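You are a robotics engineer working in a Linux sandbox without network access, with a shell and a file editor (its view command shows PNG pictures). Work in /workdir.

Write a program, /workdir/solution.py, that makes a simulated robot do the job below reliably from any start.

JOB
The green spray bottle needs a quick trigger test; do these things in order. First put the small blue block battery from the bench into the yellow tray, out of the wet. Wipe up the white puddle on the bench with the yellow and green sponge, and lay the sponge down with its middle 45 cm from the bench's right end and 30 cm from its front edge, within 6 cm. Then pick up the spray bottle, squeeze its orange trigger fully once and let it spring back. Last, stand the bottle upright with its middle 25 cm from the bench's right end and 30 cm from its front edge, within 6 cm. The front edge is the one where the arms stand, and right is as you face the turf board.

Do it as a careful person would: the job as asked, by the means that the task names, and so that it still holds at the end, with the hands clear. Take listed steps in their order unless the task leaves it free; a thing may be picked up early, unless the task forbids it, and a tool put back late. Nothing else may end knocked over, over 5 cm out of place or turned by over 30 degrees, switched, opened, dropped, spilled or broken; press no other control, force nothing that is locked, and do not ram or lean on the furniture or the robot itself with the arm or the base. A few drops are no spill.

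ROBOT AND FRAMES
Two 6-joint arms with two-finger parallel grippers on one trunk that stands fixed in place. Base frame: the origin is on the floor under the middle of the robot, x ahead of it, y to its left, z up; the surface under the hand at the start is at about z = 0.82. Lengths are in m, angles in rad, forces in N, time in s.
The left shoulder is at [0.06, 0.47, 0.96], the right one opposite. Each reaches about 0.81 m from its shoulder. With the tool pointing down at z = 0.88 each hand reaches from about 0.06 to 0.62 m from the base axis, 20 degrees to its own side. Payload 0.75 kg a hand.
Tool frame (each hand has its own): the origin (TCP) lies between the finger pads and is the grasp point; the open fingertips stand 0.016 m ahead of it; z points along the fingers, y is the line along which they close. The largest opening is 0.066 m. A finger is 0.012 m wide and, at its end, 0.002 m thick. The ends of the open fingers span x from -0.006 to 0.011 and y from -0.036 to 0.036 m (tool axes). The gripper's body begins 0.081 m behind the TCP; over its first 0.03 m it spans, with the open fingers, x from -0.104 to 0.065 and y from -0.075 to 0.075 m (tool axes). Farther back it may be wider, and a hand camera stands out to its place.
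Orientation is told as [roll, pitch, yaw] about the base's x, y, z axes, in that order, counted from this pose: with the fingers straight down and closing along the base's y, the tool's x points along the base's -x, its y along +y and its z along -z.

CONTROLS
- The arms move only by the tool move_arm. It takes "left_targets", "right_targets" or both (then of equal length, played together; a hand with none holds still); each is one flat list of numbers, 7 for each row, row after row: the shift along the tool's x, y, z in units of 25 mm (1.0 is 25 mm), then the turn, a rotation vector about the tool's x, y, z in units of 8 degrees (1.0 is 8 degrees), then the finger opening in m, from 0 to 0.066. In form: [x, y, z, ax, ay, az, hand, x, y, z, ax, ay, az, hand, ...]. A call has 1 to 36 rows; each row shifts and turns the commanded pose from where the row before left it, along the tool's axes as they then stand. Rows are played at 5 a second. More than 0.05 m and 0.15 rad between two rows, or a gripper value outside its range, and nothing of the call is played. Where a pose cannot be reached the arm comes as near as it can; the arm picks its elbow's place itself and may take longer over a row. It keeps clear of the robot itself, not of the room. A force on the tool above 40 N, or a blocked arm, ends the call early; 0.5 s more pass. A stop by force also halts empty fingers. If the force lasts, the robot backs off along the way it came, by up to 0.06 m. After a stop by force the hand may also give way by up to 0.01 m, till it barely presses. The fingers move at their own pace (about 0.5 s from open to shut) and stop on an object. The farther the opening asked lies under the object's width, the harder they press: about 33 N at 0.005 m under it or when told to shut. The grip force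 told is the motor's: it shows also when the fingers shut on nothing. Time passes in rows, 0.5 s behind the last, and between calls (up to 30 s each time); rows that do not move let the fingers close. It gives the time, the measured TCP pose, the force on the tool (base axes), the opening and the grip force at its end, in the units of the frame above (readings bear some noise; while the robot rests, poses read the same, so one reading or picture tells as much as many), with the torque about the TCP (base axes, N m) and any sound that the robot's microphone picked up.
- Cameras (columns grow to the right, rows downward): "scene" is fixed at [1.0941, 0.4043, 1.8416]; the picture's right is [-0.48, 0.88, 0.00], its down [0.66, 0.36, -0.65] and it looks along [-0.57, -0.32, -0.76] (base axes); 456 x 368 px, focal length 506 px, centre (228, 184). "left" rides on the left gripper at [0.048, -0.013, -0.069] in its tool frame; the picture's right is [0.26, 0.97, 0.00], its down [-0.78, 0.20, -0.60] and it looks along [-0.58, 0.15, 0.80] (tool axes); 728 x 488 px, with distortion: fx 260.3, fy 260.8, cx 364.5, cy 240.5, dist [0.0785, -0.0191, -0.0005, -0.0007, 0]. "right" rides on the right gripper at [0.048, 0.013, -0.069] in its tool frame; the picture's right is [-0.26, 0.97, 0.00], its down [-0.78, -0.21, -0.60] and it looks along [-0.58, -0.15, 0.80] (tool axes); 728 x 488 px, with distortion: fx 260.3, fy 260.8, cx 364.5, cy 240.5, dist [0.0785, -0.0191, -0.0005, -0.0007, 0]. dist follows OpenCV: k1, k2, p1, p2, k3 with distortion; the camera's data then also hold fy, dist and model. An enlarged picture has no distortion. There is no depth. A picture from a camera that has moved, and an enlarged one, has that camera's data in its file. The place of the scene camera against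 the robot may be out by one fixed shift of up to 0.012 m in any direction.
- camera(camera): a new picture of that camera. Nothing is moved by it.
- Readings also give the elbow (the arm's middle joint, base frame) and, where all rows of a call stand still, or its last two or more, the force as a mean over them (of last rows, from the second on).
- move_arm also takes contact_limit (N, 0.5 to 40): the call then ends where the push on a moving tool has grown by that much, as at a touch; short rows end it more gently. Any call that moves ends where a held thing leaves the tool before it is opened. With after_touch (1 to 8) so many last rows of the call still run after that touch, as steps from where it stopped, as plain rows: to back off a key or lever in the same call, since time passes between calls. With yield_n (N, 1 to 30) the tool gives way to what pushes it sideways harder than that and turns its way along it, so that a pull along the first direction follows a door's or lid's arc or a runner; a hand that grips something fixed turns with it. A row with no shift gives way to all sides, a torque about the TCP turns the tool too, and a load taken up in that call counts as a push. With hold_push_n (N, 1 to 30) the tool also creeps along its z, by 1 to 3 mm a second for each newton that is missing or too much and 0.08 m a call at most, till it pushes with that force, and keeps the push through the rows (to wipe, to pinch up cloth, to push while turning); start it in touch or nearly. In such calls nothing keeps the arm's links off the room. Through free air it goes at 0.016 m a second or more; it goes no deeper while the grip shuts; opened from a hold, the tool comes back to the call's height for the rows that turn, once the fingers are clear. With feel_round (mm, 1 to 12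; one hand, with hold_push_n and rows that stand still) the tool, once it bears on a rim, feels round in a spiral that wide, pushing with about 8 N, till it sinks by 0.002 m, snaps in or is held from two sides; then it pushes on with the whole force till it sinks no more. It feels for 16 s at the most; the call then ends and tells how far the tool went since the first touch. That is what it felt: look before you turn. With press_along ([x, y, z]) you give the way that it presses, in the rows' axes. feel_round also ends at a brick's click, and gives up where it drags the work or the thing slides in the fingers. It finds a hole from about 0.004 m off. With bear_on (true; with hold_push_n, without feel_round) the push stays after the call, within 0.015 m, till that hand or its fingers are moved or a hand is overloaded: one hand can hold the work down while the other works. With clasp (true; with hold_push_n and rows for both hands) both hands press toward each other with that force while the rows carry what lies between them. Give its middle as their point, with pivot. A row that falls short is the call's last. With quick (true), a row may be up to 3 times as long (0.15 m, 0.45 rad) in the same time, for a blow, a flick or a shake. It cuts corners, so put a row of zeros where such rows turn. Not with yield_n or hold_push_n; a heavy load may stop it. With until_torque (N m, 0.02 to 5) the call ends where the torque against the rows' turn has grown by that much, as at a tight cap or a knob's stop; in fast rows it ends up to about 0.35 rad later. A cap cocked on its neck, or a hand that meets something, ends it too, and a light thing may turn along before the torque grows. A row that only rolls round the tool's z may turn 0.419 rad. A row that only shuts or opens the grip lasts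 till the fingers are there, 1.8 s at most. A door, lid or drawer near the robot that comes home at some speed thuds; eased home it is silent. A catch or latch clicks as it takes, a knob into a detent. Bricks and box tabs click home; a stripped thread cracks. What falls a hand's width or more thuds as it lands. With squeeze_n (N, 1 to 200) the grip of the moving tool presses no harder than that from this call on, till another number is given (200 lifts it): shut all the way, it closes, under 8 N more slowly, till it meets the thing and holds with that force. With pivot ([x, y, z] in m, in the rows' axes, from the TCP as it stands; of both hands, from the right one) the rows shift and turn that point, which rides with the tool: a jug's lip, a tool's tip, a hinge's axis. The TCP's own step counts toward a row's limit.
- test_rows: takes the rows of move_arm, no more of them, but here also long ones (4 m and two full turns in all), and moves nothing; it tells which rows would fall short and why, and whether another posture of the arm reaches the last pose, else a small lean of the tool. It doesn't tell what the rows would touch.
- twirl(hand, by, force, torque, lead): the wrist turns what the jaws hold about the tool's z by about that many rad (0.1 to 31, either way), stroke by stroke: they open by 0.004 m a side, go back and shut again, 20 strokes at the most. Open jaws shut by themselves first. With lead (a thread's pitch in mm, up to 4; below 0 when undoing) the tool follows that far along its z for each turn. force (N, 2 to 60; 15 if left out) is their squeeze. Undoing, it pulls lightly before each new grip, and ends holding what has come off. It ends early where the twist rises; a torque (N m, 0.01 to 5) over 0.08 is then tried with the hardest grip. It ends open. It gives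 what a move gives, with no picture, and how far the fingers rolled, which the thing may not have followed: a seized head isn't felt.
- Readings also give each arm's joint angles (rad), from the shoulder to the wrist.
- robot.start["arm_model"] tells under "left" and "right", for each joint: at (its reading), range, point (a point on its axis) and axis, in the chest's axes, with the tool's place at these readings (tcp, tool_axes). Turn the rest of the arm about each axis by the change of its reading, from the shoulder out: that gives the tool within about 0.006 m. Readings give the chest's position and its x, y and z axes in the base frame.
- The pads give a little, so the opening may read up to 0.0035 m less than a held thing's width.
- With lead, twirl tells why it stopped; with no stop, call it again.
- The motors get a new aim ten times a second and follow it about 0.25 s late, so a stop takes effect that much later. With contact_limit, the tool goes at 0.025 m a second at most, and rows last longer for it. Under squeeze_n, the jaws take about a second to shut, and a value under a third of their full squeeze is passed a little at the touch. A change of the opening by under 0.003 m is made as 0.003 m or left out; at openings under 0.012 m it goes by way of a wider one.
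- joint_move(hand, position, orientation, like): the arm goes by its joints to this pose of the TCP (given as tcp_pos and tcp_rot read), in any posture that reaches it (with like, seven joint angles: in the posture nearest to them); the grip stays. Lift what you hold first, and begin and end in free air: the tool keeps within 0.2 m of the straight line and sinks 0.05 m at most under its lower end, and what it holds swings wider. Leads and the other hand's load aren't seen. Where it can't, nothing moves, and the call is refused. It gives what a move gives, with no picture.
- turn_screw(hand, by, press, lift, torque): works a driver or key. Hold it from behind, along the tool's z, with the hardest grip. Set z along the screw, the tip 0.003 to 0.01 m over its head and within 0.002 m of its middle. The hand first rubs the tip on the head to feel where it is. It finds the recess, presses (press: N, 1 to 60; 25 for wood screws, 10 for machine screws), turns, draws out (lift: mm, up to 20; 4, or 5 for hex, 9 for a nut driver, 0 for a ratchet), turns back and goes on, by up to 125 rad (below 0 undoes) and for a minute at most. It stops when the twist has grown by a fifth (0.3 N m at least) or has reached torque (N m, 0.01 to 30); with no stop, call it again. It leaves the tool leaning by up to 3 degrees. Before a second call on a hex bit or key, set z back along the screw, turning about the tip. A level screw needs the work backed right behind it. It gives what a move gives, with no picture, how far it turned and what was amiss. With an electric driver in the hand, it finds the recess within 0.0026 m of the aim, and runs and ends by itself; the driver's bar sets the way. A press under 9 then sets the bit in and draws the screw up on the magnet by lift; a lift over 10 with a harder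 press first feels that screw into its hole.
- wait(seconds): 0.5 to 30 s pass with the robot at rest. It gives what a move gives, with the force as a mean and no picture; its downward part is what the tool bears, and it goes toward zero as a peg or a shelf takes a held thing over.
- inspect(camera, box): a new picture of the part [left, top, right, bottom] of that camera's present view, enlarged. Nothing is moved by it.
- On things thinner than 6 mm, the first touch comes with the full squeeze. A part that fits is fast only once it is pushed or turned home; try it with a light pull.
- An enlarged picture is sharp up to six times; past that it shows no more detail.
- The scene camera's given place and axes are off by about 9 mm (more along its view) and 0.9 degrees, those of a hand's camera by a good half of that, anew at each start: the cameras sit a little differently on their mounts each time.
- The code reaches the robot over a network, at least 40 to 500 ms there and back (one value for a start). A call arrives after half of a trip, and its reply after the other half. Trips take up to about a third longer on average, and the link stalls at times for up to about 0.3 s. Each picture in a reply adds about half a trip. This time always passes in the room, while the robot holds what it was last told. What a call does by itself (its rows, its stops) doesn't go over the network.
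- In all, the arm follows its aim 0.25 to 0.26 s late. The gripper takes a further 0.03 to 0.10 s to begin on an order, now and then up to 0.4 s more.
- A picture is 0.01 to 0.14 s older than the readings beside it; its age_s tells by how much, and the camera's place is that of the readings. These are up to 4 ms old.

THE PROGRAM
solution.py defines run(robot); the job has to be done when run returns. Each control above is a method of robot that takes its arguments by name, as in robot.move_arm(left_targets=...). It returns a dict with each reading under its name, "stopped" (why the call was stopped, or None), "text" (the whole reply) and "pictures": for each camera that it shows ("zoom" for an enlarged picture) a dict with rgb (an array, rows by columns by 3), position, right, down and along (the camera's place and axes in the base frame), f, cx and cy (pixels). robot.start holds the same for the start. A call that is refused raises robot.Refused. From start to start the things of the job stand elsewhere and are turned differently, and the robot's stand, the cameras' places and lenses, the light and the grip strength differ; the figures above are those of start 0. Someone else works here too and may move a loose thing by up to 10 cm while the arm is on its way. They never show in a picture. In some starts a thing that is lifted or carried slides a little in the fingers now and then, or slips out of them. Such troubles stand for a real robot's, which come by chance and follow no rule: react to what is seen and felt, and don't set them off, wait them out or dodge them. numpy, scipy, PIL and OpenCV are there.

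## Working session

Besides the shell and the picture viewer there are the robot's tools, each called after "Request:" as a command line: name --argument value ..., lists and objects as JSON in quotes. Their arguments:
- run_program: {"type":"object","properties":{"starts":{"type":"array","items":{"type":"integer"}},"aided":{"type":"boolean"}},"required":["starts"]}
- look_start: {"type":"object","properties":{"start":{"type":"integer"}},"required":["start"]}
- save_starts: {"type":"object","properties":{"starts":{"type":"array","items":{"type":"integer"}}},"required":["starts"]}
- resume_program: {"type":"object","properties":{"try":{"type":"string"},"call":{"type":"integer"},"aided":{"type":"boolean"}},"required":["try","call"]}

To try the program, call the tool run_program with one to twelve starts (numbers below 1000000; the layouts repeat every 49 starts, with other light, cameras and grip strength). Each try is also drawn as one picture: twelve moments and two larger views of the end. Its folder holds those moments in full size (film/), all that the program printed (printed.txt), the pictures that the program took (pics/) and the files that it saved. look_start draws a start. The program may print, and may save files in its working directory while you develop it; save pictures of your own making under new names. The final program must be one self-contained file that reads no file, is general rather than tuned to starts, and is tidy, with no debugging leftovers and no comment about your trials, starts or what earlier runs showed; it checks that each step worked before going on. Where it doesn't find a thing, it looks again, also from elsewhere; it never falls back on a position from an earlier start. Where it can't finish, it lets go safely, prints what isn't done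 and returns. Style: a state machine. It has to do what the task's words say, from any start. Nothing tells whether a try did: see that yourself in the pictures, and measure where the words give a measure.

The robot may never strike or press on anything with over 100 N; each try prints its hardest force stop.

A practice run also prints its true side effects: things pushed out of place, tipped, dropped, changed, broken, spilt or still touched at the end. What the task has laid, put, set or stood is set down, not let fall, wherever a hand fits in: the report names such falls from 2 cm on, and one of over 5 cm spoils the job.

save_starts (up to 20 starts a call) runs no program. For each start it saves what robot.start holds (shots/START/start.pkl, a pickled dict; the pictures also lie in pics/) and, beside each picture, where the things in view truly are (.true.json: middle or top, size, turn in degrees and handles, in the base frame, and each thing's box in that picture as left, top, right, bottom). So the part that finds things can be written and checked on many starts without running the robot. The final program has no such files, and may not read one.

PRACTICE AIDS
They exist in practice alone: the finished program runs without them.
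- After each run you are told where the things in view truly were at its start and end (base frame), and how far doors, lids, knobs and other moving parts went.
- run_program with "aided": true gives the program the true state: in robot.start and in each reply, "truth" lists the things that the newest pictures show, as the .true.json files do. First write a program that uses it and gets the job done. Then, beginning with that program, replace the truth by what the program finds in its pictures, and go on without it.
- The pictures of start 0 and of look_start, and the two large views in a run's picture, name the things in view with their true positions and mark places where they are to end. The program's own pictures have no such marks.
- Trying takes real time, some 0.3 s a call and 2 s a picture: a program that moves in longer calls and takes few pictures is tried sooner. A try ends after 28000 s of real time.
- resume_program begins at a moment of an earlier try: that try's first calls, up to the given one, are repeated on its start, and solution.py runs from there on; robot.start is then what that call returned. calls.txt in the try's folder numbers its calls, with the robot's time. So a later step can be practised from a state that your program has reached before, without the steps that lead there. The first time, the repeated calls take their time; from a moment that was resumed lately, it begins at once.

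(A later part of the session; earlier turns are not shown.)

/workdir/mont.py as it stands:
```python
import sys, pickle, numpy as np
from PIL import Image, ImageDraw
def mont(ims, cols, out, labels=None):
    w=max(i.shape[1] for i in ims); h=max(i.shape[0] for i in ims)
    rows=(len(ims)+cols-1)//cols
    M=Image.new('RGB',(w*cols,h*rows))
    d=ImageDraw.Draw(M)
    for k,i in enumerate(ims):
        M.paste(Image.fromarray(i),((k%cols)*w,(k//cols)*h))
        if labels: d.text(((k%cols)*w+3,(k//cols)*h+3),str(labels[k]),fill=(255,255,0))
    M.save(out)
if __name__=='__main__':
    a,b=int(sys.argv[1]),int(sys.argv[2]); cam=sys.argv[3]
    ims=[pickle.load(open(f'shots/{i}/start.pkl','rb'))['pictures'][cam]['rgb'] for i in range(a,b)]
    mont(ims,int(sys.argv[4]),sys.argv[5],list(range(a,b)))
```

Request:
run_program --starts '[236,237,238,239,240,241,242,243,244,245,246,248]'

```text
start 236: the program ran to its end; ended at 275 s after 149 calls; force stops 0; side effects: none; picture: runs/041_start236/film.png
truly, at the start (base frame, m): block battery middle [0.63, 0.123, 0.828], turned -41.0 degrees; samples tray middle [0.565, 0.366, 0.84], turned 76.0 degrees; sponge middle [0.435, 0.182, 0.836]; bench top top [0.615, 0.42, 0.82], turned -90.0 degrees; small spray bottle trigger middle [0.324, -0.109, 1.0], turned to -0.0 degrees (shut 0.0, open 20.0); small spray bottle middle [0.294, -0.101, 0.932], turned 165.0 degrees; barbed joiner middle [0.527, 0.345, 0.831], turned 84.0 degrees; barbed elbow middle [0.578, 0.324, 0.831], turned 76.0 degrees; barbed end stop middle [0.546, 0.411, 0.831], turned 66.0 degrees; pipe offcut middle [0.412, 0.5, 0.828], turned -90.0 degrees; barbed tee middle [0.594, 0.388, 0.831], turned 76.0 degrees;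 filter head middle [0.732, -0.08, 0.917], turned -90.0 degrees; sprinkler cap with the brown nozzle middle [0.737, 0.015, 0.946], turned -90.0 degrees; filter bowl middle [0.732, -0.08, 0.861], turned -90.0 degrees; sprinkler riser with the brown nozzle middle [0.737, 0.015, 0.9], slid to -0.0 (shut 0.0, open 0.08)
truly, at the end (base frame, m): block battery middle [0.569, 0.355, 0.831], turned -16.0 degrees; samples tray middle [0.566, 0.365, 0.84], turned 76.0 degrees; sponge middle [0.541, 0.098, 0.836]; bench top top [0.615, 0.42, 0.82], turned -90.0 degrees; small spray bottle trigger middle [0.578, -0.091, 1.0], turned to -0.0 degrees (shut 0.0, open 20.0); small spray bottle middle [0.551, -0.105, 0.932], turned -151.0 degrees; pipe offcut middle [0.412, 0.5, 0.828], turned -90.0 degrees; barbed joiner middle [0.528, 0.343, 0.831], turned 84.0 degrees; barbed end stop middle [0.547, 0.41, 0.831], turned 66.0 degrees; measuring jug middle [0.36, 0.735, 0.892], turned -90.0 degrees; barbed elbow middle [0.579, 0.322, 0.831], turned 77.0 degrees; barbed tee middle [0.601, 0.389, 0.831], turned 62.0 degrees
truly, parts that move: small spray bottle trigger turns from 0 (shut) to 20 (open) degrees: -0 at the start, -0 to 20 on the way, -0 at the end; sprinkler riser with the brown nozzle slides from 0 (shut) to 80 (open) mm: -0 at the start, -0 to -0 on the way, -0 at the end; sprinkler riser with the green nozzle slides from 0 (shut) to 45 (open) mm: -0 at the start, -0 to -0 on the way, -0 at the end; drip line bleed lever turns from 0 (shut) to 90 (open) degrees: 0 at the start, 0 to 0 on the way, 0 at the end

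start 237: the program ran to its end; ended at 292 s after 180 calls; force stops 0; side effects: none; picture: runs/041_start237/film.png
truly, at the start (base frame, m): block battery middle [0.543, -0.025, 0.828], turned -167.0 degrees; samples tray middle [0.62, 0.257, 0.84], turned -73.0 degrees; sponge middle [0.467, 0.235, 0.836]; bench top top [0.665, 0.37, 0.82], turned -90.0 degrees; small spray bottle trigger middle [0.41, -0.098, 1.0], turned to -0.0 degrees (shut 0.0, open 20.0); small spray bottle middle [0.415, -0.129, 0.932], turned -81.0 degrees; barbed tee middle [0.606, 0.223, 0.831], turned -73.0 degrees; barbed elbow middle [0.587, 0.286, 0.831], turned -73.0 degrees; pipe offcut middle [0.468, 0.45, 0.828], turned -90.0 degrees; barbed end stop middle [0.66, 0.229, 0.831], turned -83.0 degrees; barbed joiner middle [0.642, 0.295, 0.831], turned -65.0 degrees
truly, at the end (base frame, m): block battery middle [0.614, 0.257, 0.831], turned -160.0 degrees; samples tray middle [0.617, 0.255, 0.84], turned -73.0 degrees; sponge middle [0.59, 0.038, 0.836]; bench top top [0.665, 0.37, 0.82], turned -90.0 degrees; small spray bottle trigger middle [0.621, -0.123, 1.0], turned to -0.0 degrees (shut 0.0, open 20.0); small spray bottle middle [0.594, -0.139, 0.932], turned -148.0 degrees; pipe offcut middle [0.468, 0.45, 0.828], turned -90.0 degrees; measuring jug middle [0.41, 0.685, 0.892], turned -90.0 degrees; barbed elbow middle [0.585, 0.284, 0.831], turned -79.0 degrees
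truly, parts that move: small spray bottle trigger turns from 0 (shut) to 20 (open) degrees: -0 at the start, -0 to 20 on the way, -0 at the end; sprinkler riser with the green nozzle slides from 0 (shut) to 45 (open) mm: -0 at the start, -0 to -0 on the way, -0 at the end; sprinkler riser with the brown nozzle slides from 0 (shut) to 80 (open) mm: -0 at the start, -0 to -0 on the way, -0 at the end; drip line bleed lever turns from 0 (shut) to 90 (open) degrees: 0 at the start, 0 to 0 on the way, 0 at the end; blue tap lever turns from 0 (shut) to 90 (open) degrees: 0 at the start, 0 to 0 on the way, 0 at the end; drip line diaphragm stem slides from 0 (shut) to 6 (open) mm: -0 at the start, -0 to -0 on the way, -0 at the end; station five bleed lever turns from 0 (shut) to 90 (open) degrees: 0 at the start, 0 to 0 on the way, 0 at the end
pick_sponge: a finger has come down on the sponge

start 238: the program ran to its end; ended at 258 s after 151 calls; force stops 0; side effects: none; picture: runs/041_start238/film.png
truly, at the start (base frame, m): block battery middle [0.537, -0.038, 0.828], turned -6.0 degrees; samples tray middle [0.485, 0.157, 0.84], turned 106.0 degrees; sponge middle [0.321, 0.133, 0.836]; bench top top [0.565, 0.32, 0.82], turned -90.0 degrees; small spray bottle trigger middle [0.392, -0.209, 1.0], turned to -0.0 degrees (shut 0.0, open 20.0); small spray bottle middle [0.394, -0.178, 0.932], turned 87.0 degrees; barbed joiner middle [0.462, 0.12, 0.831], turned 114.0 degrees; barbed end stop middle [0.446, 0.187, 0.831], turned 96.0 degrees; barbed elbow middle [0.517, 0.127, 0.831], turned 105.0 degrees; barbed tee middle [0.5, 0.19, 0.831], turned 106.0 degrees; catch cup middle [0.661, 0.09, 0.868], turned -90.0 degrees; sprinkler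 cap with the green nozzle middle [0.676, -0.015, 0.911], turned -90.0 degrees; sprinkler cap with the brown nozzle middle [0.671, -0.085, 0.946], turned -90.0 degrees; sprinkler riser with the green nozzle middle [0.676, -0.015, 0.882], slid to -0.0 (shut 0.0, open 0.045); pipe offcut middle [0.346, 0.4, 0.828], turned -90.0 degrees; catch cup middle [0.671, 0.19, 0.868], turned -90.0 degrees
truly, at the end (base frame, m): block battery middle [0.483, 0.156, 0.831], turned 52.0 degrees; samples tray middle [0.485, 0.157, 0.84], turned 105.0 degrees; sponge middle [0.485, -0.008, 0.836]; bench top top [0.565, 0.32, 0.82], turned -90.0 degrees; small spray bottle trigger middle [0.459, -0.216, 1.0], turned to -0.0 degrees (shut 0.0, open 20.0); small spray bottle middle [0.485, -0.2, 0.932], turned 31.0 degrees; pipe offcut middle [0.346, 0.4, 0.828], turned -90.0 degrees; measuring jug middle [0.31, 0.635, 0.892], turned -90.0 degrees; barbed end stop middle [0.446, 0.193, 0.831], turned 66.0 degrees; barbed tee middle [0.507, 0.191, 0.831], turned 105.0 degrees; barbed joiner middle [0.462, 0.12, 0.831], turned 113.0 degrees
truly, parts that move: small spray bottle trigger turns from 0 (shut) to 20 (open) degrees: -0 at the start, -0 to 20 on the way, -0 at the end; sprinkler riser with the green nozzle slides from 0 (shut) to 45 (open) mm: -0 at the start, -0 to -0 on the way, -0 at the end; sprinkler riser with the brown nozzle slides from 0 (shut) to 80 (open) mm: -0 at the start, -0 to -0 on the way, -0 at the end; station one bleed lever turns from 0 (shut) to 90 (open) degrees: 0 at the start, 0 to 0 on the way, 0 at the end; blue tap lever turns from 0 (shut) to 90 (open) degrees: 0 at the start, 0 to 0 on the way, 0 at the end; drip line bleed lever turns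 from 0 (shut) to 90 (open) degrees: 0 at the start, 0 to 0 on the way, 0 at the end

start 239: the program ran to its end; ended at 420 s after 278 calls; force stops 0; side effects: none; picture: runs/041_start239/film.png
truly, at the start (base frame, m): block battery middle [0.492, -0.046, 0.828], turned -166.0 degrees; samples tray middle [0.486, 0.342, 0.84], turned -116.0 degrees; sponge middle [0.294, 0.192, 0.836]; bench top top [0.615, 0.37, 0.82], turned -90.0 degrees; small spray bottle trigger middle [0.282, -0.226, 1.0], turned to -0.0 degrees (shut 0.0, open 20.0); small spray bottle middle [0.309, -0.24, 0.932], turned -28.0 degrees; barbed tee middle [0.453, 0.327, 0.831], turned -116.0 degrees; barbed end stop middle [0.496, 0.294, 0.831], turned -126.0 degrees; barbed elbow middle [0.482, 0.386, 0.831], turned -116.0 degrees; barbed joiner middle [0.528, 0.355, 0.831], turned -108.0 degrees; filter head middle [0.685, -0.13, 0.917], turned -90.0 degrees; pipe offcut middle [0.365, 0.45, 0.828], turned -90.0 degrees; sprinkler cap with the brown nozzle middle [0.69, -0.035, 0.946], turned -90.0 degrees; sprinkler riser with the brown nozzle middle [0.69, -0.035, 0.9], slid to -0.0 (shut 0.0, open 0.08); filter bowl middle [0.685, -0.13, 0.861], turned -90.0 degrees; tall pop-up sprinkler middle [0.69, -0.035, 0.88], turned -90.0 degrees
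truly, at the end (base frame, m): block battery middle [0.494, 0.355, 0.831], turned -115.0 degrees; samples tray middle [0.49, 0.341, 0.84], turned -116.0 degrees; sponge middle [0.55, 0.059, 0.836]; bench top top [0.615, 0.37, 0.82], turned -90.0 degrees; small spray bottle trigger middle [0.575, -0.138, 1.0], turned to -0.0 degrees (shut 0.0, open 20.0); small spray bottle middle [0.548, -0.154, 0.932], turned -151.0 degrees; pipe offcut middle [0.365, 0.45, 0.828], turned -90.0 degrees; barbed tee middle [0.457, 0.326, 0.831], turned -116.0 degrees; barbed elbow middle [0.485, 0.386, 0.831], turned -116.0 degrees; barbed end stop middle [0.499, 0.294, 0.831], turned -126.0 degrees; barbed joiner middle [0.532, 0.355, 0.831], turned -108.0 degrees
truly, parts that move: small spray bottle trigger turns from 0 (shut) to 20 (open) degrees: -0 at the start, -0 to 20 on the way, -0 at the end; sprinkler riser with the brown nozzle slides from 0 (shut) to 80 (open) mm: -0 at the start, -0 to -0 on the way, -0 at the end; sprinkler riser with the green nozzle slides from 0 (shut) to 45 (open) mm: -0 at the start, -0 to -0 on the way, -0 at the end
stow_battery: the left arm stopped in row 8 (left hand): the held thing left the tool; the commanded pose is now the measured one
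pick_sponge: the sponge has left the fingers
pick_bottle: the bottle has slid down in the fingers
squeeze_trigger: the bottle has slid down in the fingers

start 240: the program ran to its end; ended at 323 s after 171 calls; force stops 0; side effects: none; picture: runs/041_start240/film.png
truly, at the start (base frame, m): block battery middle [0.565, 0.111, 0.828], turned -42.0 degrees; samples tray middle [0.547, 0.285, 0.84], turned 82.0 degrees; sponge middle [0.399, 0.221, 0.836]; bench top top [0.565, 0.37, 0.82], turned -90.0 degrees; small spray bottle trigger middle [0.239, -0.221, 1.0], turned to -0.0 degrees (shut 0.0, open 20.0); small spray bottle middle [0.268, -0.23, 0.932], turned -18.0 degrees; barbed joiner middle [0.511, 0.259, 0.831], turned 90.0 degrees; barbed end stop middle [0.523, 0.327, 0.831], turned 72.0 degrees; barbed elbow middle [0.565, 0.244, 0.831], turned 82.0 degrees; barbed tee middle [0.573, 0.31, 0.831], turned 82.0 degrees; pipe offcut middle [0.366, 0.45, 0.828], turned -90.0 degrees; catch cup middle [0.681, 0.14, 0.868], turned -90.0 degrees; catch cup middle [0.691, 0.24, 0.868], turned -90.0 degrees; catch cup middle [0.686, 0.34, 0.868], turned -90.0 degrees; filter head middle [0.686, -0.13, 0.917], turned -90.0 degrees; sprinkler cap with the green nozzle middle [0.696, 0.035, 0.911], turned -90.0 degrees
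truly, at the end (base frame, m): block battery middle [0.541, 0.272, 0.831], turned -11.0 degrees; samples tray middle [0.547, 0.285, 0.84], turned 82.0 degrees; sponge middle [0.493, 0.051, 0.836]; bench top top [0.565, 0.37, 0.82], turned -90.0 degrees; small spray bottle trigger middle [0.52, -0.144, 1.0], turned to -0.0 degrees (shut 0.0, open 20.0); small spray bottle middle [0.494, -0.159, 0.932], turned -150.0 degrees; pipe offcut middle [0.366, 0.45, 0.828], turned -90.0 degrees; barbed end stop middle [0.523, 0.327, 0.831], turned 72.0 degrees; barbed joiner middle [0.512, 0.259, 0.831], turned 90.0 degrees; barbed tee middle [0.574, 0.309, 0.831], turned 82.0 degrees; barbed elbow middle [0.565, 0.243, 0.831], turned 88.0 degrees
truly, parts that move: small spray bottle trigger turns from 0 (shut) to 20 (open) degrees: -0 at the start, -0 to 20 on the way, -0 at the end; sprinkler riser with the brown nozzle slides from 0 (shut) to 80 (open) mm: -0 at the start, -0 to -0 on the way, -0 at the end; sprinkler riser with the green nozzle slides from 0 (shut) to 45 (open) mm: -0 at the start, -0 to -0 on the way, -0 at the end; blue tap lever turns from 0 (shut) to 90 (open) degrees: 0 at the start, 0 to 0 on the way, 0 at the end; drip line bleed lever turns from 0 (shut) to 90 (open) degrees: 0 at the start, 0 to 0 on the way, 0 at the end; drip line diaphragm stem slides from 0 (shut) to 6 (open) mm: -0 at the start, -0 to -0 on the way, -0 at the end
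pick_bottle: the bottle has slid down in the fingers

start 241: the program ran to its end; ended at 243 s after 151 calls; force stops 0; side effects: none; picture: runs/041_start241/film.png
truly, at the start (base frame, m): block battery middle [0.543, 0.081, 0.828], turned 1.0 degrees; samples tray middle [0.54, 0.35, 0.84], turned 124.0 degrees; sponge middle [0.347, 0.17, 0.836]; bench top top [0.615, 0.37, 0.82], turned -90.0 degrees; small spray bottle trigger middle [0.374, -0.137, 1.0], turned to -0.0 degrees (shut 0.0, open 20.0); small spray bottle middle [0.397, -0.118, 0.932], turned 40.0 degrees; barbed joiner middle [0.53, 0.307, 0.831], turned 132.0 degrees; barbed end stop middle [0.494, 0.366, 0.831], turned 114.0 degrees; pipe offcut middle [0.38, 0.45, 0.828], turned -90.0 degrees; barbed elbow middle [0.58, 0.331, 0.831], turned 124.0 degrees; barbed tee middle [0.543, 0.386, 0.831], turned 124.0 degrees; sprinkler cap with the brown nozzle middle [0.705, -0.035, 0.946], turned -90.0 degrees; filter head middle [0.7, -0.13, 0.917], turned -90.0 degrees; catch cup middle [0.695, 0.14, 0.868], turned -90.0 degrees; sprinkler riser with the brown nozzle middle [0.705, -0.035, 0.9], slid to -0.0 (shut 0.0, open 0.08)
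truly, at the end (base frame, m): block battery middle [0.548, 0.342, 0.831], turned 80.0 degrees; samples tray middle [0.543, 0.349, 0.84], turned 124.0 degrees; sponge middle [0.534, 0.05, 0.836]; bench top top [0.615, 0.37, 0.82], turned -90.0 degrees; small spray bottle trigger middle [0.489, -0.169, 1.0], turned to -0.0 degrees (shut 0.0, open 20.0); small spray bottle middle [0.516, -0.153, 0.932], turned 30.0 degrees; pipe offcut middle [0.38, 0.45, 0.828], turned -90.0 degrees; barbed end stop middle [0.497, 0.365, 0.831], turned 114.0 degrees; measuring jug middle [0.36, 0.685, 0.892], turned -90.0 degrees; barbed joiner middle [0.533, 0.306, 0.831], turned 132.0 degrees; barbed tee middle [0.546, 0.385, 0.831], turned 124.0 degrees; barbed elbow middle [0.583, 0.33, 0.831], turned 124.0 degrees
truly, parts that move: small spray bottle trigger turns from 0 (shut) to 20 (open) degrees: -0 at the start, -0 to 20 on the way, -0 at the end; sprinkler riser with the brown nozzle slides from 0 (shut) to 80 (open) mm: -0 at the start, -0 to -0 on the way, -0 at the end; sprinkler riser with the green nozzle slides from 0 (shut) to 45 (open) mm: -0 at the start, -0 to -0 on the way, -0 at the end

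start 242: the program ran to its end; ended at 259 s after 155 calls; force stops 0; side effects: none; picture: runs/041_start242/film.png
truly, at the start (base frame, m): block battery middle [0.61, 0.178, 0.828], turned 80.0 degrees; samples tray middle [0.546, 0.379, 0.84], turned -27.0 degrees; sponge middle [0.373, 0.295, 0.836]; bench top top [0.615, 0.42, 0.82], turned -90.0 degrees; small spray bottle trigger middle [0.307, -0.084, 1.001], turned to -0.0 degrees (shut 0.0, open 20.0); small spray bottle middle [0.335, -0.07, 0.933], turned 33.0 degrees; barbed elbow middle [0.502, 0.375, 0.831], turned -27.0 degrees; barbed tee middle [0.561, 0.346, 0.831], turned -27.0 degrees; pipe offcut middle [0.412, 0.5, 0.828], turned -90.0 degrees; barbed joiner middle [0.534, 0.421, 0.831], turned -19.0 degrees
truly, at the end (base frame, m): block battery middle [0.537, 0.38, 0.831], turned 91.0 degrees; samples tray middle [0.547, 0.382, 0.84], turned -27.0 degrees; sponge middle [0.538, 0.097, 0.836]; bench top top [0.615, 0.42, 0.82], turned -90.0 degrees; small spray bottle trigger middle [0.482, -0.133, 1.0], turned to -0.0 degrees (shut 0.0, open 20.0); small spray bottle middle [0.508, -0.118, 0.932], turned 31.0 degrees; pipe offcut middle [0.412, 0.5, 0.828], turned -90.0 degrees; barbed elbow middle [0.503, 0.377, 0.831], turned -27.0 degrees; barbed joiner middle [0.535, 0.423, 0.831], turned -19.0 degrees; barbed tee middle [0.562, 0.346, 0.831], turned -19.0 degrees; measuring jug middle [0.36, 0.735, 0.892], turned -90.0 degrees; barbed end stop middle [0.596, 0.389, 0.831], turned -37.0 degrees
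truly, parts that move: small spray bottle trigger turns from 0 (shut) to 20 (open) degrees: -0 at the start, -0 to 20 on the way, -0 at the end; sprinkler riser with the green nozzle slides from 0 (shut) to 45 (open) mm: -0 at the start, -0 to -0 on the way, -0 at the end; sprinkler riser with the brown nozzle slides from 0 (shut) to 80 (open) mm: -0 at the start, -0 to -0 on the way, -0 at the end; drip line bleed lever turns from 0 (shut) to 90 (open) degrees: 0 at the start, 0 to 0 on the way, 0 at the end

start 243: the program ran to its end; ended at 406 s after 214 calls; force stops 0; side effects: none; picture: runs/041_start243/film.png
truly, at the start (base frame, m): block battery middle [0.648, 0.097, 0.828], turned 34.0 degrees; samples tray middle [0.573, 0.227, 0.84], turned -90.0 degrees; sponge middle [0.405, 0.284, 0.836]; bench top top [0.665, 0.37, 0.82], turned -90.0 degrees; small spray bottle trigger middle [0.493, -0.186, 1.0], turned to -0.0 degrees (shut 0.0, open 20.0); small spray bottle middle [0.504, -0.215, 0.932], turned -69.0 degrees; barbed tee middle [0.55, 0.199, 0.831], turned -90.0 degrees; barbed elbow middle [0.55, 0.265, 0.831], turned -90.0 degrees; barbed end stop middle [0.603, 0.188, 0.831], turned -100.0 degrees; barbed joiner middle [0.605, 0.257, 0.831], turned -82.0 degrees; pipe offcut middle [0.451, 0.45, 0.828], turned -90.0 degrees
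truly, at the end (base frame, m): block battery middle [0.563, 0.267, 0.831], turned 37.0 degrees; samples tray middle [0.566, 0.253, 0.84], turned -84.0 degrees; sponge middle [0.581, 0.038, 0.836]; bench top top [0.665, 0.37, 0.82], turned -90.0 degrees; small spray bottle trigger middle [0.625, -0.124, 1.0], turned to -0.0 degrees (shut 0.0, open 20.0); small spray bottle middle [0.599, -0.14, 0.932], turned -148.0 degrees; pipe offcut middle [0.451, 0.45, 0.828], turned -90.0 degrees; barbed elbow middle [0.541, 0.287, 0.831], turned -85.0 degrees; barbed tee middle [0.547, 0.222, 0.831], turned -85.0 degrees; barbed joiner middle [0.596, 0.285, 0.831], turned -76.0 degrees
truly, parts that move: small spray bottle trigger turns from 0 (shut) to 20 (open) degrees: -0 at the start, -0 to 20 on the way, -0 at the end; sprinkler riser with the green nozzle slides from 0 (shut) to 45 (open) mm: -0 at the start, -0 to -0 on the way, -0 at the end; sprinkler riser with the brown nozzle slides from 0 (shut) to 80 (open) mm: -0 at the start, -0 to -0 on the way, -0 at the end; blue tap lever turns from 0 (shut) to 90 (open) degrees: 0 at the start, 0 to 0 on the way, 0 at the end; drip line bleed lever turns from 0 (shut) to 90 (open) degrees: 0 at the start, 0 to 0 on the way, 0 at the end

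start 244: the program ran to its end; ended at 299 s after 190 calls; force stops 0; side effects: none; picture: runs/041_start244/film.png
truly, at the start (base frame, m): block battery middle [0.622, 0.226, 0.828], turned -6.0 degrees; samples tray middle [0.518, 0.398, 0.84], turned -141.0 degrees; sponge middle [0.322, 0.229, 0.836]; bench top top [0.615, 0.42, 0.82], turned -90.0 degrees; small spray bottle trigger middle [0.427, -0.131, 1.0], turned to -0.0 degrees (shut 0.0, open 20.0); small spray bottle middle [0.431, -0.1, 0.932], turned 82.0 degrees; barbed end stop middle [0.506, 0.351, 0.831], turned -151.0 degrees; barbed tee middle [0.482, 0.398, 0.831], turned -141.0 degrees; pipe offcut middle [0.4, 0.5, 0.828], turned -90.0 degrees; barbed joiner middle [0.561, 0.392, 0.831], turned -133.0 degrees
truly, at the end (base frame, m): block battery middle [0.529, 0.401, 0.831], turned -35.0 degrees; samples tray middle [0.516, 0.394, 0.84], turned -141.0 degrees; sponge middle [0.545, 0.105, 0.836]; bench top top [0.615, 0.42, 0.82], turned -90.0 degrees; small spray bottle trigger middle [0.498, -0.151, 1.0], turned to -0.0 degrees (shut 0.0, open 20.0); small spray bottle middle [0.52, -0.129, 0.932], turned 44.0 degrees; pipe offcut middle [0.4, 0.5, 0.828], turned -90.0 degrees; barbed tee middle [0.482, 0.396, 0.831], turned -141.0 degrees; barbed end stop middle [0.505, 0.347, 0.831], turned -152.0 degrees; barbed elbow middle [0.537, 0.44, 0.831], turned -118.0 degrees; barbed joiner middle [0.561, 0.389, 0.831], turned -134.0 degrees; measuring jug middle [0.36, 0.735, 0.892], turned -90.0 degrees
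truly, parts that move: small spray bottle trigger turns from 0 (shut) to 20 (open) degrees: -0 at the start, -0 to 20 on the way, -0 at the end; sprinkler riser with the brown nozzle slides from 0 (shut) to 80 (open) mm: -0 at the start, -0 to -0 on the way, -0 at the end; sprinkler riser with the green nozzle slides from 0 (shut) to 45 (open) mm: -0 at the start, -0 to -0 on the way, -0 at the end
wipe: the sponge has left the fingers

start 245: the program ran to its end; ended at 294 s after 153 calls; force stops 0; side effects: none; picture: runs/041_start245/film.png
truly, at the start (base frame, m): block battery middle [0.631, 0.061, 0.828], turned -97.0 degrees; samples tray middle [0.559, 0.257, 0.84], turned 73.0 degrees; sponge middle [0.423, 0.25, 0.836]; bench top top [0.615, 0.37, 0.82], turned -90.0 degrees; small spray bottle trigger middle [0.407, -0.121, 1.0], turned to -0.0 degrees (shut 0.0, open 20.0); small spray bottle middle [0.377, -0.113, 0.932], turned 166.0 degrees; barbed joiner middle [0.519, 0.238, 0.831], turned 81.0 degrees; barbed elbow middle [0.57, 0.214, 0.831], turned 73.0 degrees; barbed end stop middle [0.543, 0.303, 0.831], turned 63.0 degrees; barbed tee middle [0.589, 0.277, 0.831], turned 73.0 degrees; pipe offcut middle [0.412, 0.45, 0.828], turned -90.0 degrees; filter head middle [0.732, -0.13, 0.917], turned -90.0 degrees; sprinkler cap with the brown nozzle middle [0.737, -0.035, 0.946], turned -90.0 degrees; catch cup middle [0.727, 0.14, 0.868], turned -90.0 degrees; sprinkler cap with the green nozzle middle [0.742, 0.035, 0.911], turned -90.0 degrees
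truly, at the end (base frame, m): block battery middle [0.559, 0.253, 0.831], turned -76.0 degrees; samples tray middle [0.561, 0.257, 0.84], turned 73.0 degrees; sponge middle [0.55, 0.05, 0.836]; bench top top [0.615, 0.37, 0.82], turned -90.0 degrees; small spray bottle trigger middle [0.562, -0.149, 1.0], turned to -0.0 degrees (shut 0.0, open 20.0); small spray bottle middle [0.535, -0.164, 0.932], turned -151.0 degrees; pipe offcut middle [0.412, 0.45, 0.828], turned -90.0 degrees; measuring jug middle [0.36, 0.685, 0.892], turned -90.0 degrees; barbed end stop middle [0.544, 0.303, 0.831], turned 63.0 degrees; barbed joiner middle [0.521, 0.238, 0.831], turned 83.0 degrees
truly, parts that move: small spray bottle trigger turns from 0 (shut) to 20 (open) degrees: -0 at the start, -0 to 20 on the way, -0 at the end; sprinkler riser with the brown nozzle slides from 0 (shut) to 80 (open) mm: -0 at the start, -0 to -0 on the way, -0 at the end; sprinkler riser with the green nozzle slides from 0 (shut) to 45 (open) mm: -0 at the start, -0 to -0 on the way, -0 at the end; blue tap lever turns from 0 (shut) to 90 (open) degrees: 0 at the start, 0 to 0 on the way, 0 at the end

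start 246: the program ran to its end; ended at 307 s after 152 calls; force stops 0; side effects: none; picture: runs/041_start246/film.png
truly, at the start (base frame, m): block battery middle [0.57, 0.2, 0.828], turned 7.0 degrees; samples tray middle [0.521, 0.311, 0.84], turned 174.0 degrees; sponge middle [0.284, 0.145, 0.836]; bench top top [0.615, 0.37, 0.82], turned -90.0 degrees; small spray bottle trigger middle [0.432, -0.28, 1.0], turned to -0.0 degrees (shut 0.0, open 20.0); small spray bottle middle [0.455, -0.259, 0.932], turned 43.0 degrees; barbed end stop middle [0.479, 0.286, 0.831], turned 164.0 degrees; barbed joiner middle [0.548, 0.276, 0.831], turned -178.0 degrees; barbed tee middle [0.496, 0.337, 0.831], turned 174.0 degrees; barbed elbow middle [0.561, 0.33, 0.831], turned 174.0 degrees; pipe offcut middle [0.38, 0.45, 0.828], turned -90.0 degrees; filter head middle [0.7, -0.13, 0.917], turned -90.0 degrees; sprinkler cap with the brown nozzle middle [0.705, -0.035, 0.946], turned -90.0 degrees; catch cup middle [0.695, 0.14, 0.868], turned -90.0 degrees; filter bowl middle [0.7, -0.13, 0.861], turned -90.0 degrees; sprinkler riser with the brown nozzle middle [0.705, -0.035, 0.9], slid to -0.0 (shut 0.0, open 0.08)
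truly, at the end (base frame, m): block battery middle [0.525, 0.31, 0.831], turned -112.0 degrees; samples tray middle [0.522, 0.31, 0.84], turned 174.0 degrees; sponge middle [0.537, 0.049, 0.836]; bench top top [0.615, 0.37, 0.82], turned -90.0 degrees; small spray bottle trigger middle [0.495, -0.187, 1.0], turned to -0.0 degrees (shut 0.0, open 20.0); small spray bottle middle [0.521, -0.172, 0.932], turned 30.0 degrees; pipe offcut middle [0.38, 0.45, 0.828], turned -90.0 degrees; barbed tee middle [0.496, 0.336, 0.831], turned 171.0 degrees; barbed end stop middle [0.481, 0.285, 0.831], turned 164.0 degrees; barbed joiner middle [0.549, 0.275, 0.831], turned -178.0 degrees; barbed elbow middle [0.562, 0.329, 0.831], turned 174.0 degrees
truly, parts that move: small spray bottle trigger turns from 0 (shut) to 20 (open) degrees: -0 at the start, -0 to 20 on the way, -0 at the end; sprinkler riser with the brown nozzle slides from 0 (shut) to 80 (open) mm: -0 at the start, -0 to -0 on the way, -0 at the end; sprinkler riser with the green nozzle slides from 0 (shut) to 45 (open) mm: -0 at the start, -0 to -0 on the way, -0 at the end

start 248: the program ran to its end; ended at 266 s after 155 calls; force stops 0; side effects: none; picture: runs/041_start248/film.png
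truly, at the start (base frame, m): block battery middle [0.65, 0.142, 0.828], turned 159.0 degrees; samples tray middle [0.583, 0.437, 0.84], turned 77.0 degrees; sponge middle [0.355, 0.33, 0.836]; bench top top [0.615, 0.47, 0.82], turned -90.0 degrees; small spray bottle trigger middle [0.328, -0.122, 1.0], turned to -0.0 degrees (shut 0.0, open 20.0); small spray bottle middle [0.326, -0.153, 0.932], turned -94.0 degrees; barbed joiner middle [0.545, 0.415, 0.831], turned 85.0 degrees; barbed elbow middle [0.597, 0.395, 0.831], turned 77.0 degrees; barbed end stop middle [0.563, 0.481, 0.831], turned 67.0 degrees; pipe offcut middle [0.392, 0.55, 0.828], turned -90.0 degrees; barbed tee middle [0.612, 0.459, 0.831], turned 77.0 degrees; catch cup middle [0.717, 0.34, 0.868], turned -90.0 degrees; catch cup middle [0.707, 0.24, 0.868], turned -90.0 degrees; catch cup middle [0.712, 0.44, 0.868], turned -90.0 degrees; sprinkler cap with the green nozzle middle [0.722, 0.135, 0.911], turned -90.0 degrees; sprinkler riser with the green nozzle middle [0.722, 0.135, 0.882], slid to -0.0 (shut 0.0, open 0.045)
truly, at the end (base frame, m): block battery middle [0.586, 0.431, 0.831], turned 167.0 degrees; samples tray middle [0.585, 0.437, 0.84], turned 77.0 degrees; sponge middle [0.543, 0.144, 0.836]; bench top top [0.615, 0.47, 0.82], turned -90.0 degrees; small spray bottle trigger middle [0.551, -0.046, 1.0], turned to -0.0 degrees (shut 0.0, open 20.0); small spray bottle middle [0.529, -0.068, 0.932], turned -135.0 degrees; pipe offcut middle [0.392, 0.55, 0.828], turned -90.0 degrees; barbed joiner middle [0.547, 0.415, 0.831], turned 85.0 degrees; barbed end stop middle [0.565, 0.482, 0.831], turned 67.0 degrees; barbed elbow middle [0.599, 0.395, 0.831], turned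 77.0 degrees
truly, parts that move: small spray bottle trigger turns from 0 (shut) to 20 (open) degrees: -0 at the start, -0 to 20 on the way, -0 at the end; sprinkler riser with the green nozzle slides from 0 (shut) to 45 (open) mm: -0 at the start, -0 to -0 on the way, -0 at the end; sprinkler riser with the brown nozzle slides from 0 (shut) to 80 (open) mm: -0 at the start, -0 to -0 on the way, -0 at the end
```

```bash
cd /workdir; cat pm.py; ls runs/041_start238/pics | grep png | tr '\n' ' ' | cut -c1-500; echo; ls runs/041_start243/pics | grep png | tr '\n' ' ' | cut -c1-700
```

```text
import sys,glob,cv2
from mont import *
run=sys.argv[1]; a,b=map(int,sys.argv[2].split('-')); k=float(sys.argv[3]) if len(sys.argv)>3 else .5; cols=int(sys.argv[4]) if len(sys.argv)>4 else 4
F=[f for f in sorted(glob.glob(f'runs/{run}/pics/*.png')) if a<=int(f.split('/')[-1][:3])<=b]
P=[cv2.imread(f)[...,::-1] for f in F]
mont([cv2.resize(im,None,fx=k*488/im.shape[0],fy=k*488/im.shape[0],interpolation=cv2.INTER_AREA) for im in P],cols,'v/z.png',[f.split('/')[-1][:-4] for f in F])
000_left.png 000_right.png 000_scene.png 006_right.png 008_right.png 011_right.png 015_left.png 018_left.png 020_left.png 023_left.png 025_left.png 033_left.png 035_left.png 038_left.png 040_left.png 051_left.png 054_left.png 056_left.png 058_left.png 066_left.png 103_right.png 118_left.png 122_right.png 124_right.png 129_right.png 132_right.png 136_left.png 139_left.png 141_left.png 143_left.png 156_right.png 161_right.png 169_right.png 172_right.png 174_right.png 176_right.png 179_left.png 182

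000_left.png 000_right.png 000_scene.png 006_right.png 009_right.png 011_right.png 015_left.png 018_left.png 020_left.png 024_right.png 027_right.png 032_right.png 035_right.png 049_right.png 051_right.png 054_right.png 056_right.png 060_left.png 063_left.png 067_right.png 069_right.png 072_right.png 076_left.png 078_left.png 082_right.png 084_right.png 087_right.png 090_left.png 093_left.png 096_left.png 098_left.png 105_left.png 108_left.png 111_left.png 113_left.png 116_left.png 129_left.png 131_left.png 133_left.png 136_left.png 140_left.png 175_right.png 190_left.png 195_right.png 197_right.png 204_right.png 206_right.png 210_left.png 213_left.png 215_left.png 217_left.png 227_right.png
```

```bash
cd /workdir && md5sum solution.py old/solution_041.py && python3 lint.py; wc -l src/*.py solution.py; ls | head -80
```

```text
75db9e812e9609f1104b37869436357c  solution.py
75db9e812e9609f1104b37869436357c  old/solution_041.py
undefined set()
   153 src/10_geometry.py
    82 src/20_shapes.py
   477 src/30_vision.py
   251 src/40_arm.py
   129 src/50_plan.py
   117 src/55_bench.py
   309 src/57_grasps.py
   588 src/60_job.py
  2087 solution.py
  4193 total
__pycache__
body.py
body_bottle.py
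body_far.py
body_sponge.py
body_x.py
build.sh
build_drop.sh
build_topple.sh
dev.py
dev_drop.py
dev_resume.py
dev_topple.py
e1.py
e10.py
e11.py
e12.py
e13.py
e14.py
e15.py
e16.py
e17.py
e18.py
e19.py
e2.py
e3.py
e4.py
e5.py
e6.py
e7.py
e8.py
e9.py
ed.py
final.sh
harness.py
lagdata.npy
lagseq.pkl
lib0.py
lint.py
m2.py
mont.py
off.py
old
pics
pics.py
pm.py
puddles.pkl
rec.py
replay.py
runs
shots
sm.sh
sol.py
solution.py
src
start0
t1.py
t10.py
t11.py
t12.py
t13.py
t14.py
t15.py
t16.py
t17.py
t18.py
t19.py
t2.py
t20.py
t21.py
t22.py
t23.py
t24.py
t25.py
t26.py
t27.py
t28.py
t29.py
t3.py
t30.py
```

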